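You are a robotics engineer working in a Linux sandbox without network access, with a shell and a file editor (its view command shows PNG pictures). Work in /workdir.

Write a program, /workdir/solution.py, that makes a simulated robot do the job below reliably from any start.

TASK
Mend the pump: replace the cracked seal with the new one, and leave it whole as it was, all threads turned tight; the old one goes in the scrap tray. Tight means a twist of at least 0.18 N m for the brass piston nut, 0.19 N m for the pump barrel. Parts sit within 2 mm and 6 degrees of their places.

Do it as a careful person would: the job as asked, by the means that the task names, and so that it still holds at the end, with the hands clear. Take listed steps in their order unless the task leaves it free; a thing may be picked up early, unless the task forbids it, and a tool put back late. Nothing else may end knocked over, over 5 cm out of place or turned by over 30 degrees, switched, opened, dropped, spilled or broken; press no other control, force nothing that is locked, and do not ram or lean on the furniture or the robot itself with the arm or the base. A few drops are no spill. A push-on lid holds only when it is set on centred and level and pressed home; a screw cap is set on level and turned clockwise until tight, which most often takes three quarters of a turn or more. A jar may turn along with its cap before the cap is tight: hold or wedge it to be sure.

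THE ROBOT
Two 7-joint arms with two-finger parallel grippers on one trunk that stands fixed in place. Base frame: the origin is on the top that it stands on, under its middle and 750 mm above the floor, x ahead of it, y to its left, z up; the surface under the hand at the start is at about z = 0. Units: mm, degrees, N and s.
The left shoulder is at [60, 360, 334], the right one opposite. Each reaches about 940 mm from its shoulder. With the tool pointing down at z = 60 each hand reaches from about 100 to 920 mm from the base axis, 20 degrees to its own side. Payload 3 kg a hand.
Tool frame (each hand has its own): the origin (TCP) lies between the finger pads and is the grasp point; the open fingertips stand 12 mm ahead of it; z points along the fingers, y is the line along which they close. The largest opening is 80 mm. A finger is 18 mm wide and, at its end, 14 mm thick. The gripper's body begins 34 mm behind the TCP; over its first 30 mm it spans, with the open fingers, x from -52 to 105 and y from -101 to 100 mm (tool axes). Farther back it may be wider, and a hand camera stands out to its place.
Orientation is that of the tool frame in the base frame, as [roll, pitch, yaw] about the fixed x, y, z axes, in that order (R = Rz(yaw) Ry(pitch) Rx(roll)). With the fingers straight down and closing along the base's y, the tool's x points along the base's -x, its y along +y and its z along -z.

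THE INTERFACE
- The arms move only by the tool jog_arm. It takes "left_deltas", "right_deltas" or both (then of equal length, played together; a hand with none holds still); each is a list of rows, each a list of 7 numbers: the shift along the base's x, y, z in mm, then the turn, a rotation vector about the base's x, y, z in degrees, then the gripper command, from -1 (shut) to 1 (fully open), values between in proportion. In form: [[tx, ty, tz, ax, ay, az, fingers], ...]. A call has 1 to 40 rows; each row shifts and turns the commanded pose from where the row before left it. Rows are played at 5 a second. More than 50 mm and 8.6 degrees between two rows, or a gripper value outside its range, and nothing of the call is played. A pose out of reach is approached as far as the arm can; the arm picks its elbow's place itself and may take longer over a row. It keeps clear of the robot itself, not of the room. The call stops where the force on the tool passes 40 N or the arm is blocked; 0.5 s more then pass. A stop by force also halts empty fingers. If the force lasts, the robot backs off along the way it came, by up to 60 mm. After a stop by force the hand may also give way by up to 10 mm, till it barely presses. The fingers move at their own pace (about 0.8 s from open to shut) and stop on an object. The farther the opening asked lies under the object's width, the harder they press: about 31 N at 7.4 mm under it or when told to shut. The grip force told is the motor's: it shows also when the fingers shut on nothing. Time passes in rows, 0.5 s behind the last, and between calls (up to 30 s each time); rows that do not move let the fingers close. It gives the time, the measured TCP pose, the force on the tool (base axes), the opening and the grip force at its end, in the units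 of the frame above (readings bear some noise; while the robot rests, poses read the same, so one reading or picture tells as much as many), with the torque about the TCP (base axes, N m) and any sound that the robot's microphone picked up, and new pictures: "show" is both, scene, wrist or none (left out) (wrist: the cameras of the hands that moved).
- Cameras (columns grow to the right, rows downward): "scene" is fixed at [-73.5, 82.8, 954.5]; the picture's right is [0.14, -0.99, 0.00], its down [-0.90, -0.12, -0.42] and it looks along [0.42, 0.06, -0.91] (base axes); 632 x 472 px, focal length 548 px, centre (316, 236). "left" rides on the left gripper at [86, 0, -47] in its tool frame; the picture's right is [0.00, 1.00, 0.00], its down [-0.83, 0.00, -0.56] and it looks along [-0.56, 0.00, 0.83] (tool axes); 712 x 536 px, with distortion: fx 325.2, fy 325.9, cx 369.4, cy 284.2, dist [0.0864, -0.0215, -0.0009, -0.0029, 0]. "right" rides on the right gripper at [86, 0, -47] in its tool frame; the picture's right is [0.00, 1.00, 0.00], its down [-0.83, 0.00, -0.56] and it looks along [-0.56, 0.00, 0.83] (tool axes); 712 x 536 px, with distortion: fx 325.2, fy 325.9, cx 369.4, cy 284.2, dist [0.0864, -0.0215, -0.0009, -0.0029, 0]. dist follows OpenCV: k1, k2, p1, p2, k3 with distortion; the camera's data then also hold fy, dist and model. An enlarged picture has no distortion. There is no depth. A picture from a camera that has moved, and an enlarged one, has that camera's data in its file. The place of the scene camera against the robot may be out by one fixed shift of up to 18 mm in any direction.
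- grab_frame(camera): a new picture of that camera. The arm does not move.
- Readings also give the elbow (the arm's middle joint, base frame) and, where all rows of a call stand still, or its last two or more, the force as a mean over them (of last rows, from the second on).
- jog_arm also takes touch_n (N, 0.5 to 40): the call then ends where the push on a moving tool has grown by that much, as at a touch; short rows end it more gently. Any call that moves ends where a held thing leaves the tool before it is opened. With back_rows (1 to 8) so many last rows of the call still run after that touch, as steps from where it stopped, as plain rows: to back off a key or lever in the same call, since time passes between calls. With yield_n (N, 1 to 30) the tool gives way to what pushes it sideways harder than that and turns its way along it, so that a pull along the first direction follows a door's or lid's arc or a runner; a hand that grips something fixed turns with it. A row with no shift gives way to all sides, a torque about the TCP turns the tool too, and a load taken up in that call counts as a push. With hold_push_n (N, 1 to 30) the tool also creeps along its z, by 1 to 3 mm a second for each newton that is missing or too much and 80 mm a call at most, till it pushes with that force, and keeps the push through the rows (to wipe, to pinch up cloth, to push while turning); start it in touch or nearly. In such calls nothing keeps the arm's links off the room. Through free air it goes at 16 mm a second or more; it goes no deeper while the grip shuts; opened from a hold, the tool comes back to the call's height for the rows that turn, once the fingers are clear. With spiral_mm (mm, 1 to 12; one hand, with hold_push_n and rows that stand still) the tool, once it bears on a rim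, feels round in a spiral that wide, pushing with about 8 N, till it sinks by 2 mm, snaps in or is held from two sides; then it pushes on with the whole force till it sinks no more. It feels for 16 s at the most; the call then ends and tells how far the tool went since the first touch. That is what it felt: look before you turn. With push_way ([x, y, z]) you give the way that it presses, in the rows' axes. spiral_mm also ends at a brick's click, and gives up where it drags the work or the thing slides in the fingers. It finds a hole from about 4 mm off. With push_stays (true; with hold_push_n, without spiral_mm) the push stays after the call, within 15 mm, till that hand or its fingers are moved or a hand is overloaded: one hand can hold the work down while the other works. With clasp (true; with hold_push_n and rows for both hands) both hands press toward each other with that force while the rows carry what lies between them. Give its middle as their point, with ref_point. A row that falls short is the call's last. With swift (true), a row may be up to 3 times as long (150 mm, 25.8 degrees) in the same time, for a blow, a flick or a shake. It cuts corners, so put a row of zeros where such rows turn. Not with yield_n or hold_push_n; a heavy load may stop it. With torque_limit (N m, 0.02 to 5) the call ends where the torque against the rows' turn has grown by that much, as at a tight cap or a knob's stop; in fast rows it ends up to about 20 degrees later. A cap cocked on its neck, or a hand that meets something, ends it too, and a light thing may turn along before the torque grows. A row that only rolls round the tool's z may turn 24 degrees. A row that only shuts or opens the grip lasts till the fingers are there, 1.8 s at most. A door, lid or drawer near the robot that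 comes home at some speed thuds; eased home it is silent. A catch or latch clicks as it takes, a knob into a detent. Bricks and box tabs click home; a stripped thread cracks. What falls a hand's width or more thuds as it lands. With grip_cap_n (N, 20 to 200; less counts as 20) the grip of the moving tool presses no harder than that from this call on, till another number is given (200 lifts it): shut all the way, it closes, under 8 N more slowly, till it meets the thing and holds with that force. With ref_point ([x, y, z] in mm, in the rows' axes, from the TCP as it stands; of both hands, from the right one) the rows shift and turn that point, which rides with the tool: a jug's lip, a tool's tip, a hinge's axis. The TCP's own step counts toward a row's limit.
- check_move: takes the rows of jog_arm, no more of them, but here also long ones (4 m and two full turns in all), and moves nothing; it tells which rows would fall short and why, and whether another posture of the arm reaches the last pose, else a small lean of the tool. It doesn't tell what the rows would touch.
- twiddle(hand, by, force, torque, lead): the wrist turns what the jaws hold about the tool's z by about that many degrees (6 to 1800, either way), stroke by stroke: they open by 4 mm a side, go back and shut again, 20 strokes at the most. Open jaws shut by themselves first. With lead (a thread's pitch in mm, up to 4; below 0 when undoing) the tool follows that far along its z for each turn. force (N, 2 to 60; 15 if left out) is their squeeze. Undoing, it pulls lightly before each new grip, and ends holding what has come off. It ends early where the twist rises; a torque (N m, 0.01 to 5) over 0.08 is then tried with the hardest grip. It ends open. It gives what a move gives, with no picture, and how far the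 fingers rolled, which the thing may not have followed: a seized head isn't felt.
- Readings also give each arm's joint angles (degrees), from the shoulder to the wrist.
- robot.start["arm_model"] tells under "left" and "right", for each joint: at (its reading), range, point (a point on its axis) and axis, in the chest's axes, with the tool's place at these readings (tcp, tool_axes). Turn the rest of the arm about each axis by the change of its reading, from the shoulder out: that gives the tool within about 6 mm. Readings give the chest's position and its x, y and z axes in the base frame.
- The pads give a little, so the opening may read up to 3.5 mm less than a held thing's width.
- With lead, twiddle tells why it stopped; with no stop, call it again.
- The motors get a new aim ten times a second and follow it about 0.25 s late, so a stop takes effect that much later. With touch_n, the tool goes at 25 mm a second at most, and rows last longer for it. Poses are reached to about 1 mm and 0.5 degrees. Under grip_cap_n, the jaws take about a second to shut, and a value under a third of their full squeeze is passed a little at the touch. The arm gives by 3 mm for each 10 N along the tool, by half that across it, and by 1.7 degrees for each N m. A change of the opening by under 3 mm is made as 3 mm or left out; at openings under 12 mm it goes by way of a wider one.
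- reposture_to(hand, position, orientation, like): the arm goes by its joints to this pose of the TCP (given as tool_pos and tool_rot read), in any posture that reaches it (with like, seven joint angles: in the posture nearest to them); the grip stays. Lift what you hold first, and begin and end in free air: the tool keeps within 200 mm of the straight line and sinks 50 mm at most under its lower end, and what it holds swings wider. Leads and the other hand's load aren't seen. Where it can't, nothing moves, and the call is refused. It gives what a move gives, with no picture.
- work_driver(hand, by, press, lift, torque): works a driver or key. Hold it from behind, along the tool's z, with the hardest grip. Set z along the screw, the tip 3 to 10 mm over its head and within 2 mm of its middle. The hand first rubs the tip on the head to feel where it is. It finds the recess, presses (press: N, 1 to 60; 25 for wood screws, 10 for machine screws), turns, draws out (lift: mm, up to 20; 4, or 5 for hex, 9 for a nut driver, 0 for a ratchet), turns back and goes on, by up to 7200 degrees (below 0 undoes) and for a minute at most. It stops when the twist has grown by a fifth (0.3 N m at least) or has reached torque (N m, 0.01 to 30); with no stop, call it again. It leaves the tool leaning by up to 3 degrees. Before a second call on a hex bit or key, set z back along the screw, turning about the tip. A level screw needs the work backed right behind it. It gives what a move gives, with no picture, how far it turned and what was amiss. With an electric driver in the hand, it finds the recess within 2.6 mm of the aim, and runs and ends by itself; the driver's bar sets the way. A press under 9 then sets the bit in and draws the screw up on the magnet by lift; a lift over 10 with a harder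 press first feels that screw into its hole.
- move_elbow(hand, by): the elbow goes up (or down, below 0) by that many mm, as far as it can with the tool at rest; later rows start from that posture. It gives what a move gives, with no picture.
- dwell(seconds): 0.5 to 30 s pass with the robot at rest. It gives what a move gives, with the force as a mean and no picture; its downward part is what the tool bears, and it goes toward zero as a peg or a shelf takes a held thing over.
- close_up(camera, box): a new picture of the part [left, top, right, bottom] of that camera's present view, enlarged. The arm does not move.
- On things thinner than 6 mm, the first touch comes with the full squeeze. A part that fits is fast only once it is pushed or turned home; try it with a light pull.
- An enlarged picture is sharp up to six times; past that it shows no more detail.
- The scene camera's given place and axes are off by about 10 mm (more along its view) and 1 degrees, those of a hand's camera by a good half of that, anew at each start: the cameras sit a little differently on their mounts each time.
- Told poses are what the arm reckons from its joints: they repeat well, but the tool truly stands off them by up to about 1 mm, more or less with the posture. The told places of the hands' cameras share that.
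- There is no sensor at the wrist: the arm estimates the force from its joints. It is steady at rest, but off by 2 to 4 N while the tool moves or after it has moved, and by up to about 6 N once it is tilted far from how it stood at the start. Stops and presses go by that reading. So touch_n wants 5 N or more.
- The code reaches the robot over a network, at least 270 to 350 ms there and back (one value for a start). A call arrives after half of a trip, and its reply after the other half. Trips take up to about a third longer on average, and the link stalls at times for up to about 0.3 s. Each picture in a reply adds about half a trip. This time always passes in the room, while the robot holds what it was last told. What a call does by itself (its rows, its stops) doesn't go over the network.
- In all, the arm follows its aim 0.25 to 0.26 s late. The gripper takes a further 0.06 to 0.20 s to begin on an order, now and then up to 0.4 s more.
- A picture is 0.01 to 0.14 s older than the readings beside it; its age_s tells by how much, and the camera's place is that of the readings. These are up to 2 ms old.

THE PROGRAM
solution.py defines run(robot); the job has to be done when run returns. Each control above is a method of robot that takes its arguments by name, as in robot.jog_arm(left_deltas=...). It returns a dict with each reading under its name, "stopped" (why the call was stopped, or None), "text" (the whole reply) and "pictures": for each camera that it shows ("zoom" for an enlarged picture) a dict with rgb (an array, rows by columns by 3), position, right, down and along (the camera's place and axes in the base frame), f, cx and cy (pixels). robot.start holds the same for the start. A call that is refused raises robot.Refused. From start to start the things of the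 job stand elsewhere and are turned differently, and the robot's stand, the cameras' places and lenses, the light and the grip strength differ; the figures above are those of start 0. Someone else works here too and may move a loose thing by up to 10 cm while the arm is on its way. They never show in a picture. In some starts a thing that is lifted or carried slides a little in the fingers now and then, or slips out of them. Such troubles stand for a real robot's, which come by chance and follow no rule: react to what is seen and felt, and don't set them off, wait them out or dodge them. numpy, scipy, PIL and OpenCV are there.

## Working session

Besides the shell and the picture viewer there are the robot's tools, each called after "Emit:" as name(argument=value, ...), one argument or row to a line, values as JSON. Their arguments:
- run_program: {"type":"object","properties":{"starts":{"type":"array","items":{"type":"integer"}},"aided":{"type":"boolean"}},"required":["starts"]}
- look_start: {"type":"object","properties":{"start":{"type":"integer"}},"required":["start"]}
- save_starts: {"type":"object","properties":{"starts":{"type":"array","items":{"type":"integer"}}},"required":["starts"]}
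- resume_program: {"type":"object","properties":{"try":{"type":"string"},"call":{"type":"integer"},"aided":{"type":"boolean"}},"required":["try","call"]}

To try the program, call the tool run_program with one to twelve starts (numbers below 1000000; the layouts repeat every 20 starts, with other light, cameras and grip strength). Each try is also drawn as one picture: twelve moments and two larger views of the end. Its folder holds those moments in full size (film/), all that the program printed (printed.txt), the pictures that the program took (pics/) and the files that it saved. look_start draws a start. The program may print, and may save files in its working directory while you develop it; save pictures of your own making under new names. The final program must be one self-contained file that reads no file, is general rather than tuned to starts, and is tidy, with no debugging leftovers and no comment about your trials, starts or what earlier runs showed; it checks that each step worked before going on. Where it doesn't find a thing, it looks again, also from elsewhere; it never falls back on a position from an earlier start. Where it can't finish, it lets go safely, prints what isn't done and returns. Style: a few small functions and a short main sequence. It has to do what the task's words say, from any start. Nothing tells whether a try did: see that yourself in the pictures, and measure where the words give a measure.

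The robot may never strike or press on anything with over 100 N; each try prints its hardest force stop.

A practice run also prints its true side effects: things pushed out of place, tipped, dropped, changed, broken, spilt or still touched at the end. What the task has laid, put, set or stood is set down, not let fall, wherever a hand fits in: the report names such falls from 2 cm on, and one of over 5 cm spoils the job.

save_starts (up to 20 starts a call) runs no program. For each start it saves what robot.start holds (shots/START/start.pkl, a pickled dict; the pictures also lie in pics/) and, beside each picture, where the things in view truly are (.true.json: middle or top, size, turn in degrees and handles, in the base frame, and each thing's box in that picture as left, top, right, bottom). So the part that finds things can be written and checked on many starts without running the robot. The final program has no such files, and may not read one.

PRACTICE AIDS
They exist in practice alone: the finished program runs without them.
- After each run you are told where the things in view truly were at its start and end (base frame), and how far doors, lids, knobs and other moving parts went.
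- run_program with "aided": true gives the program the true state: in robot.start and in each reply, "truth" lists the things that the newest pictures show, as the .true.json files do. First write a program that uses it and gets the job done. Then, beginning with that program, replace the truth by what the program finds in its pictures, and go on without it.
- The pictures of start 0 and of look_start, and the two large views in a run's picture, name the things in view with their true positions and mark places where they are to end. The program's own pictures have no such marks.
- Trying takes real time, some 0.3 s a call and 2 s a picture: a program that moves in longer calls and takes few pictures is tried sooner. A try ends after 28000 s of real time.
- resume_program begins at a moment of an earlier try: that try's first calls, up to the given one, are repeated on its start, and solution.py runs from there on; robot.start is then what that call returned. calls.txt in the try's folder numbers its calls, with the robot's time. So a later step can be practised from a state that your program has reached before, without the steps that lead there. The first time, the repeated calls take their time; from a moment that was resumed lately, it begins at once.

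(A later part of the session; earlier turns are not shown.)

View /workdir/runs/045_start1017/film.png

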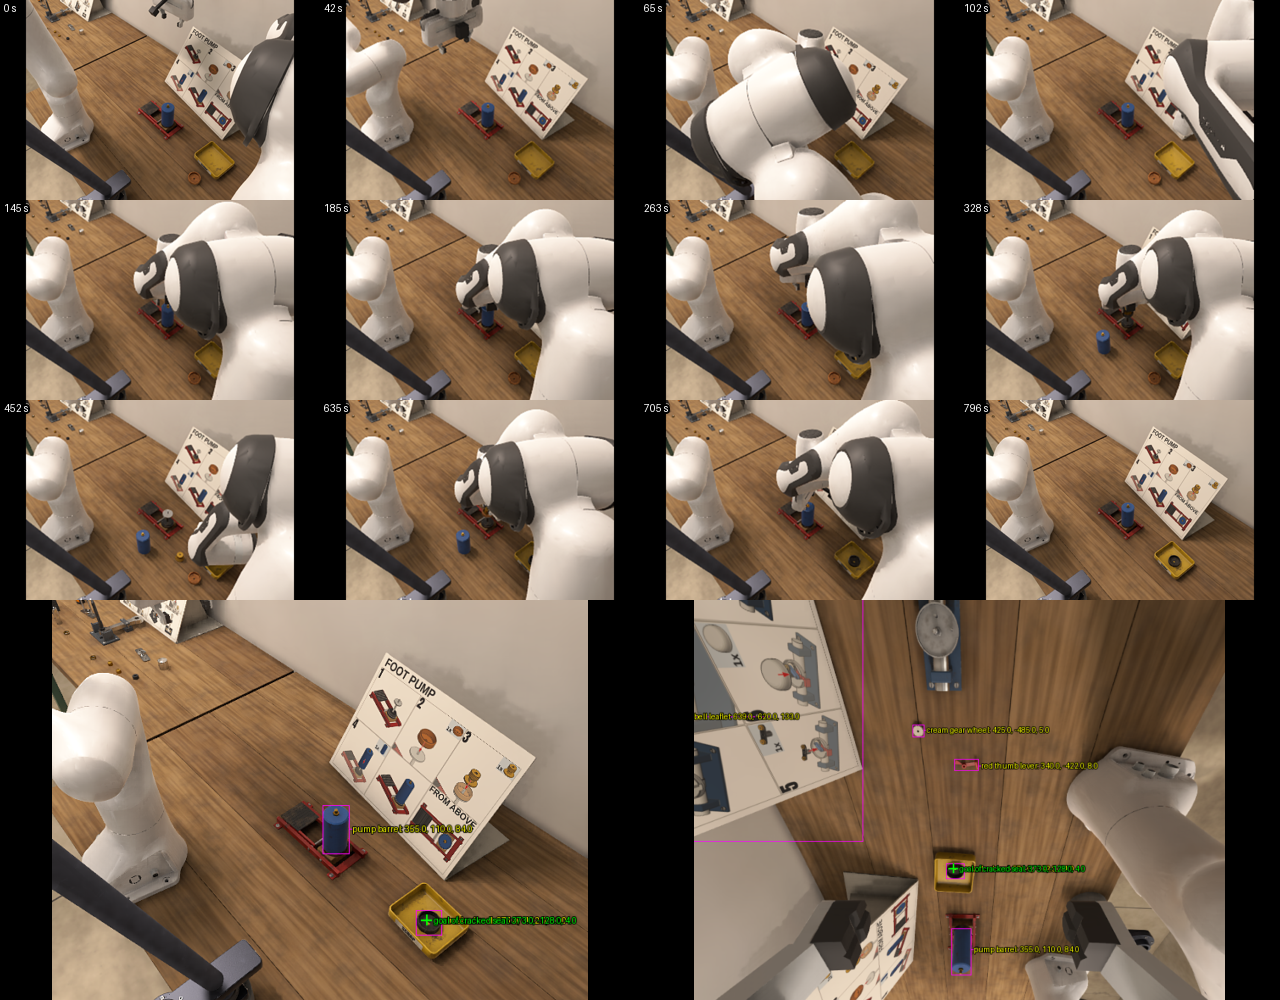

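Emit:
run_program(
  starts=[2020,2021,2025,2026,2029,2030,2031,2033,2032,2034,2022,2036],
)

```text
start 2020: the program ran to its end; ended at 694 s after 393 calls; force stops 0; side effects: none; picture: runs/048_start2020/film.png
truly, at the start (base frame, mm): new seal middle [239.0, 86.0, 7.0], turned -57.0 degrees; pump barrel middle [305.0, 160.0, 84.0], turned -90.0 degrees; scrap tray top [368.0, -69.0, 4.0], turned -92.0 degrees; pump leaflet middle [540.0, 111.0, 133.0], turned -91.0 degrees; scrap tray middle [368.0, -69.0, 13.0], turned -92.0 degrees
truly, at the end (base frame, mm): new seal middle [305.0, 160.0, 94.0], turned -60.0 degrees; pump barrel middle [305.0, 160.0, 84.0], turned 91.0 degrees; cracked seal middle [366.0, -64.0, 11.0], turned -110.0 degrees; scrap tray top [368.0, -69.0, 4.0], turned -92.0 degrees; cream gear wheel middle [375.0, -435.0, 5.0], turned -90.0 degrees; bell leaflet middle [589.0, -570.0, 133.0], turned -90.0 degrees; red thumb lever middle [290.0, -372.0, 8.0], turned -76.0 degrees
Done: find the pump, the tray and the new seal
Done: take off the barrel
Done: take off the nut
Done: lay the cracked seal in the tray
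Done: put on the new seal
Done: screw on the nut
Done: screw on the barrel

start 2021: the program ran to its end; ended at 730 s after 400 calls; force stops 0; side effects: none; picture: runs/048_start2021/film.png
truly, at the start (base frame, mm): new seal middle [257.0, 28.0, 7.0], turned -112.0 degrees; pump barrel middle [355.0, 110.0, 84.0], turned -90.0 degrees; scrap tray top [380.0, -99.0, 4.0], turned -96.0 degrees; pump leaflet middle [563.0, 35.0, 133.0], turned -90.0 degrees; scrap tray middle [380.0, -99.0, 13.0], turned -96.0 degrees
truly, at the end (base frame, mm): new seal middle [355.0, 110.0, 94.0], turned -117.0 degrees; pump barrel middle [355.0, 110.0, 84.0], turned 107.0 degrees; cracked seal middle [385.0, -99.0, 11.0], turned 147.0 degrees; scrap tray top [380.0, -99.0, 4.0], turned -96.0 degrees; red thumb lever middle [340.0, -422.0, 8.0], turned -76.0 degrees; cream gear wheel middle [425.0, -485.0, 5.0], turned -90.0 degrees; bell leaflet middle [639.0, -620.0, 133.0], turned -90.0 degrees
Done: find the pump, the tray and the new seal
Done: take off the barrel
Done: take off the nut
Done: lay the cracked seal in the tray
Done: put on the new seal
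Done: screw on the nut
Done: screw on the barrel

start 2025: the program ran to its end; ended at 792 s after 428 calls; force stops 1, the hardest at 40 N; side effects: none; picture: runs/048_start2025/film.png
truly, at the start (base frame, mm): new seal middle [195.0, 37.0, 7.0], turned -64.0 degrees; pump barrel middle [255.0, 110.0, 84.0], turned -90.0 degrees; scrap tray top [322.0, -37.0, 4.0], turned 168.0 degrees; pump leaflet middle [527.0, 202.0, 133.0], turned -91.0 degrees; scrap tray middle [322.0, -37.0, 13.0], turned 168.0 degrees
truly, at the end (base frame, mm): new seal middle [255.0, 111.0, 94.0], turned -67.0 degrees; pump barrel middle [255.0, 110.0, 84.0], turned 54.0 degrees; cracked seal middle [320.0, -34.0, 11.0], turned -106.0 degrees; scrap tray top [322.0, -37.0, 4.0], turned 168.0 degrees; bell leaflet middle [539.0, -620.0, 133.0], turned -90.0 degrees; cream gear wheel middle [325.0, -485.0, 5.0], turned -90.0 degrees; red thumb lever middle [240.0, -422.0, 8.0], turned -76.0 degrees
Done: find the pump, the tray and the new seal
Done: take off the barrel
Done: take off the nut
Done: lay the cracked seal in the tray
Done: put on the new seal
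Done: screw on the nut
Once more: stopped in row 24 (right hand): the force on the tool passed its limit at 40 N (the readings are from after the stop); the commanded pose is now the measured one
Done: screw on the barrel

start 2026: the program ran to its end; ended at 779 s after 444 calls; force stops 0; side effects: none; picture: runs/048_start2026/film.png
truly, at the start (base frame, mm): new seal middle [330.0, -67.0, 7.0], turned 62.0 degrees; pump barrel middle [255.0, -40.0, 84.0], turned -90.0 degrees; scrap tray top [185.0, -241.0, 4.0], turned -94.0 degrees; pump leaflet middle [498.0, -21.0, 133.0], turned -95.0 degrees
truly, at the end (base frame, mm): brass piston nut middle [255.0, -40.0, 103.0], turned 35.0 degrees; pump barrel middle [255.0, -40.0, 84.0], turned 93.0 degrees; cracked seal middle [183.0, -245.0, 11.0], turned -144.0 degrees; scrap tray top [185.0, -241.0, 4.0], turned -94.0 degrees; cream gear wheel middle [325.0, -635.0, 5.0], turned -90.0 degrees; red thumb lever middle [240.0, -572.0, 8.0], turned -76.0 degrees
Done: find the pump, the tray and the new seal
Done: take off the barrel
Done: take off the nut
Done: lay the cracked seal in the tray
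Done: put on the new seal
Done: screw on the nut
Done: screw on the barrel

start 2029: the program ran to its end; ended at 810 s after 485 calls; force stops 0; side effects: none; picture: runs/048_start2029/film.png
truly, at the start (base frame, mm): new seal middle [311.0, -14.0, 7.0], turned -112.0 degrees; pump barrel middle [205.0, 60.0, 84.0], turned -90.0 degrees; scrap tray top [155.0, -137.0, 4.0], turned -83.0 degrees; pump leaflet middle [476.0, 108.0, 133.0], turned -94.0 degrees
truly, at the end (base frame, mm): brass piston nut middle [205.0, 60.0, 103.0], turned -117.0 degrees; pump barrel middle [205.0, 60.0, 84.0], turned 93.0 degrees; cracked seal middle [152.0, -142.0, 11.0], turned -132.0 degrees; scrap tray top [155.0, -137.0, 4.0], turned -83.0 degrees; bell leaflet middle [489.0, -670.0, 133.0], turned -90.0 degrees; cream gear wheel middle [275.0, -535.0, 5.0], turned -90.0 degrees; red thumb lever middle [190.0, -472.0, 8.0], turned -76.0 degrees
Done: find the pump, the tray and the new seal
Done: take off the barrel
Done: take off the nut
Done: lay the cracked seal in the tray
Done: put on the new seal
Once more: stopped in row 8 (right hand): the held thing left the tool; the commanded pose is now the measured one
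Done: screw on the nut
Done: screw on the barrel

start 2030: the program ran to its end; ended at 801 s after 440 calls; force stops 1, the hardest at 40 N; side effects: none; picture: runs/048_start2030/film.png
truly, at the start (base frame, mm): new seal middle [308.0, -23.0, 7.0], turned -107.0 degrees; pump barrel middle [305.0, 60.0, 84.0], turned -90.0 degrees; scrap tray top [326.0, -157.0, 4.0], turned -58.0 degrees; pump leaflet middle [591.0, 161.0, 133.0], turned -88.0 degrees
truly, at the end (base frame, mm): pump barrel middle [305.0, 60.0, 84.0], turned 108.0 degrees; cracked seal middle [324.0, -156.0, 11.0], turned -176.0 degrees; scrap tray top [326.0, -157.0, 4.0], turned -58.0 degrees; cream gear wheel middle [375.0, -535.0, 5.0], turned -90.0 degrees; red thumb lever middle [290.0, -472.0, 8.0], turned -76.0 degrees; bell leaflet middle [589.0, -670.0, 133.0], turned -90.0 degrees
Done: find the pump, the tray and the new seal
Done: take off the barrel
Done: take off the nut
Done: lay the cracked seal in the tray
Done: put on the new seal
Once more: stopped in row 17 (right hand): the force on the tool passed its limit at 40 N (the readings are from after the stop); the commanded pose is now the measured one
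Done: screw on the nut
Done: screw on the barrel

start 2031: the program ran to its end; ended at 744 s after 401 calls; force stops 0; side effects: none; picture: runs/048_start2031/film.png
truly, at the start (base frame, mm): new seal middle [155.0, -87.0, 7.0], turned 73.0 degrees; pump barrel middle [205.0, 10.0, 84.0], turned -90.0 degrees; scrap tray top [304.0, -139.0, 4.0], turned -64.0 degrees; pump leaflet middle [489.0, 10.0, 133.0], turned -90.0 degrees
truly, at the end (base frame, mm): new seal middle [205.0, 10.0, 94.0], turned 70.0 degrees; pump barrel middle [205.0, 10.0, 84.0], turned 92.0 degrees; cracked seal middle [301.0, -144.0, 11.0], turned -103.0 degrees; scrap tray top [304.0, -139.0, 4.0], turned -64.0 degrees; cream gear wheel middle [275.0, -585.0, 5.0], turned -90.0 degrees; bell leaflet middle [489.0, -720.0, 133.0], turned -90.0 degrees; red thumb lever middle [190.0, -522.0, 8.0], turned -76.0 degrees
Done: find the pump, the tray and the new seal
Done: take off the barrel
Done: take off the nut
Done: lay the cracked seal in the tray
Done: put on the new seal
Done: screw on the nut
Done: screw on the barrel

start 2033: the program ran to its end; ended at 788 s after 407 calls; force stops 0; side effects: none; picture: runs/048_start2033/film.png
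truly, at the start (base frame, mm): new seal middle [167.0, 55.0, 7.0], turned -108.0 degrees; pump barrel middle [255.0, 60.0, 84.0], turned -90.0 degrees; scrap tray top [364.0, -139.0, 4.0], turned -82.0 degrees; pump leaflet middle [412.0, 176.0, 133.0], turned -88.0 degrees; scrap tray middle [364.0, -139.0, 13.0], turned -82.0 degrees
truly, at the end (base frame, mm): new seal middle [255.0, 60.0, 94.0], turned -105.0 degrees; pump barrel middle [255.0, 60.0, 84.0], turned 68.0 degrees; cracked seal middle [361.0, -139.0, 11.0], turned -143.0 degrees; scrap tray top [364.0, -139.0, 4.0], turned -82.0 degrees; cream gear wheel middle [325.0, -535.0, 5.0], turned -90.0 degrees; bell leaflet middle [539.0, -670.0, 133.0], turned -90.0 degrees; red thumb lever middle [240.0, -472.0, 8.0], turned -76.0 degrees
Done: find the pump, the tray and the new seal
Done: take off the barrel
Done: take off the nut
Done: lay the cracked seal in the tray
Done: put on the new seal
Done: screw on the nut
Done: screw on the barrel

start 2032: the program ran to its end; ended at 1063 s after 880 calls; force stops 0; side effects: none; picture: runs/048_start2032/film.png
truly, at the start (base frame, mm): pump barrel middle [155.0, 110.0, 84.0], turned -90.0 degrees; scrap tray top [199.0, -47.0, 4.0], turned -105.0 degrees; pump leaflet middle [427.0, 189.0, 133.0], turned -95.0 degrees
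truly, at the end (base frame, mm): new seal middle [155.0, 110.0, 94.0], turned -60.0 degrees; pump barrel middle [155.0, 110.0, 84.0], turned 54.0 degrees; cracked seal middle [203.0, -45.0, 11.0], turned -90.0 degrees; scrap tray top [199.0, -47.0, 4.0], turned -105.0 degrees; bell leaflet middle [439.0, -620.0, 133.0], turned -90.0 degrees; cream gear wheel middle [225.0, -485.0, 5.0], turned -90.0 degrees
Done: find the pump, the tray and the new seal
Done: take off the barrel
Done: take off the nut
Done: lay the cracked seal in the tray
Once more: there was no room to take the new seal
Done: put on the new seal
Done: screw on the nut
Done: screw on the barrel

start 2034: the program ran to its end; ended at 1042 s after 937 calls; force stops 0; side effects: none; picture: runs/048_start2034/film.png
truly, at the start (base frame, mm): new seal middle [21.0, -213.0, 7.0], turned 24.0 degrees; pump barrel middle [155.0, -40.0, 84.0], turned -90.0 degrees; scrap tray top [225.0, -224.0, 4.0], turned -62.0 degrees; pump leaflet middle [425.0, -76.0, 133.0], turned -86.0 degrees; scrap tray middle [225.0, -224.0, 13.0], turned -62.0 degrees; cream gear wheel middle [225.0, -635.0, 5.0], turned -90.0 degrees; bell leaflet middle [439.0, -770.0, 133.0], turned -90.0 degrees
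truly, at the end (base frame, mm): brass piston nut middle [155.0, -40.0, 103.0], turned 17.0 degrees; pump barrel middle [155.0, -40.0, 84.0], turned 15.0 degrees; cracked seal middle [229.0, -225.0, 11.0], turned -90.0 degrees; scrap tray top [225.0, -224.0, 4.0], turned -62.0 degrees; bell leaflet middle [439.0, -770.0, 133.0], turned -90.0 degrees; cream gear wheel middle [225.0, -635.0, 5.0], turned -90.0 degrees; red thumb lever middle [140.0, -572.0, 8.0], turned -76.0 degrees
Done: find the pump, the tray and the new seal
Done: take off the barrel
Done: take off the nut
Done: lay the cracked seal in the tray
Done: put on the new seal
Done: screw on the nut
Done: screw on the barrel

start 2022: the program ran to its end; ended at 949 s after 679 calls; force stops 0; side effects: none; picture: runs/048_start2022/film.png
truly, at the start (base frame, mm): new seal middle [175.0, 97.0, 7.0], turned -91.0 degrees; pump barrel middle [105.0, 10.0, 84.0], turned -90.0 degrees; scrap tray top [65.0, -180.0, 4.0], turned -149.0 degrees; pump leaflet middle [367.0, 96.0, 133.0], turned -87.0 degrees
truly, at the end (base frame, mm): pump barrel middle [105.0, 10.0, 84.0], turned -35.0 degrees; cracked seal middle [63.0, -185.0, 11.0], turned -76.0 degrees; scrap tray top [65.0, -180.0, 4.0], turned -149.0 degrees; bell leaflet middle [389.0, -720.0, 133.0], turned -90.0 degrees; cream gear wheel middle [175.0, -585.0, 5.0], turned -90.0 degrees
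Done: find the pump, the tray and the new seal
Done: take off the barrel
Done: take off the nut
Done: lay the cracked seal in the tray
Done: put on the new seal
Done: screw on the nut
Done: screw on the barrel

start 2036: the program ran to its end; ended at 800 s after 471 calls; force stops 0; side effects: none; picture: runs/048_start2036/film.png
truly, at the start (base frame, mm): new seal middle [128.0, -25.0, 7.0], turned 102.0 degrees; pump barrel middle [155.0, 60.0, 84.0], turned -90.0 degrees; scrap tray top [156.0, -171.0, 4.0], turned -88.0 degrees; pump leaflet middle [416.0, 127.0, 133.0], turned -85.0 degrees
truly, at the end (base frame, mm): new seal middle [155.0, 60.0, 94.0], turned 101.0 degrees; brass piston nut middle [155.0, 60.0, 103.0], turned 7.0 degrees; pump barrel middle [155.0, 60.0, 84.0], turned -36.0 degrees; cracked seal middle [153.0, -167.0, 11.0], turned 145.0 degrees; scrap tray top [156.0, -171.0, 4.0], turned -88.0 degrees; bell leaflet middle [439.0, -670.0, 133.0], turned -90.0 degrees; cream gear wheel middle [225.0, -535.0, 5.0], turned -90.0 degrees; red thumb lever middle [140.0, -472.0, 8.0], turned -76.0 degrees
Done: find the pump, the tray and the new seal
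Done: take off the barrel
Done: take off the nut
Done: lay the cracked seal in the tray
Done: put on the new seal
Done: screw on the nut
Done: screw on the barrel
```

```bash
cd /workdir && cmp solution.py dev/final_v8.py && echo same && wc -l solution.py && python3 -m py_compile solution.py && grep -nE "open\(|pickle|truth|imwrite|\.save\(" solution.py; ls -d runs/048_* ; ls runs/048_start2030 2>/dev/null
```

```text
same
1393 solution.py
522:    def open(self, width):
973:        self.arm.open(hold.part.opening)
1009:            arm.open(part.opening)
1056:        arm.open(hold.part.opening)
1164:            taker.open(part.opening)
1171:            idle.open(part.opening)
1199:                arm.open(0)
1213:            arm.open(max(arm.reading('width') + 14, 62))
1250:        self.arm.open(part.opening)
runs/048_start2020
runs/048_start2021
runs/048_start2022
runs/048_start2025
runs/048_start2026
runs/048_start2029
runs/048_start2030
runs/048_start2031
runs/048_start2032
runs/048_start2033
runs/048_start2034
runs/048_start2036
calls.txt
film
film.png
pics
printed.txt
solution.py
```

View /workdir/runs/048_start2030/film.png

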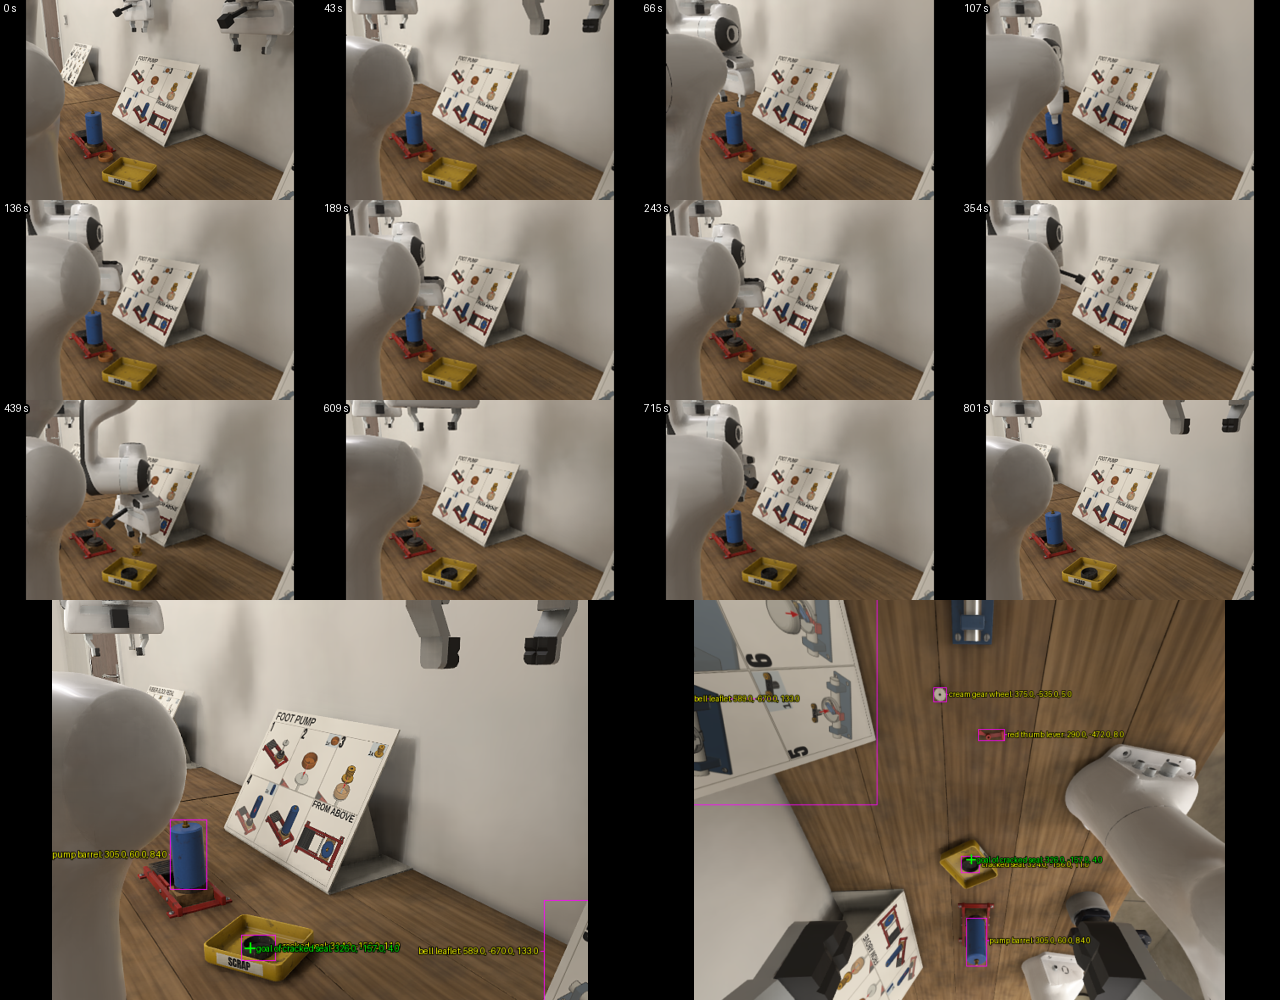

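```bash
cd /workdir && for d in runs/045_* runs/048_*; do cmp -s $d/solution.py solution.py && s=same || s=DIFF; echo "$d $s: $(grep -c Done $d/printed.txt) done | $(grep -v Done $d/printed.txt | tr '\n' ';' | cut -c1-200)"; done
```

```text
runs/045_start1002 same: 7 done | 
runs/045_start1003 same: 7 done | 
runs/045_start1004 same: 7 done | 
runs/045_start1007 same: 7 done | Once more: stopped in row 5 (right hand): the force on the tool passed its limit at 40 N (the readings are from after the stop); the commanded pose is now the measured one;
runs/045_start1008 same: 7 done | 
runs/045_start1012 same: 7 done | Once more: stopped in row 5 (right hand): the force on the tool passed its limit at 40 N (the readings are from after the stop); the commanded pose is now the measured one;
runs/045_start1014 same: 7 done | 
runs/045_start1015 same: 7 done | 
runs/045_start1016 same: 7 done | Once more: stopped in row 4 (right hand): the held thing left the tool; the commanded pose is now the measured one;
runs/045_start1017 same: 7 done | Once more: stopped in row 9 (right hand): the held thing left the tool; the commanded pose is now the measured one;Once more: stopped in row 16 (right hand): the held thing left the tool; the commande
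runs/045_start1018 same: 7 done | 
runs/045_start1019 same: 7 done | Once more: the new seal is not where it was;
runs/048_start2020 same: 7 done | 
runs/048_start2021 same: 7 done | 
runs/048_start2022 same: 7 done | 
runs/048_start2025 same: 7 done | Once more: stopped in row 24 (right hand): the force on the tool passed its limit at 40 N (the readings are from after the stop); the commanded pose is now the measured one;
runs/048_start2026 same: 7 done | 
runs/048_start2029 same: 7 done | Once more: stopped in row 8 (right hand): the held thing left the tool; the commanded pose is now the measured one;
runs/048_start2030 same: 7 done | Once more: stopped in row 17 (right hand): the force on the tool passed its limit at 40 N (the readings are from after the stop); the commanded pose is now the measured one;
runs/048_start2031 same: 7 done | 
runs/048_start2032 same: 7 done | Once more: there was no room to take the new seal;
runs/048_start2033 same: 7 done | 
runs/048_start2034 same: 7 done | 
runs/048_start2036 same: 7 done | 
```

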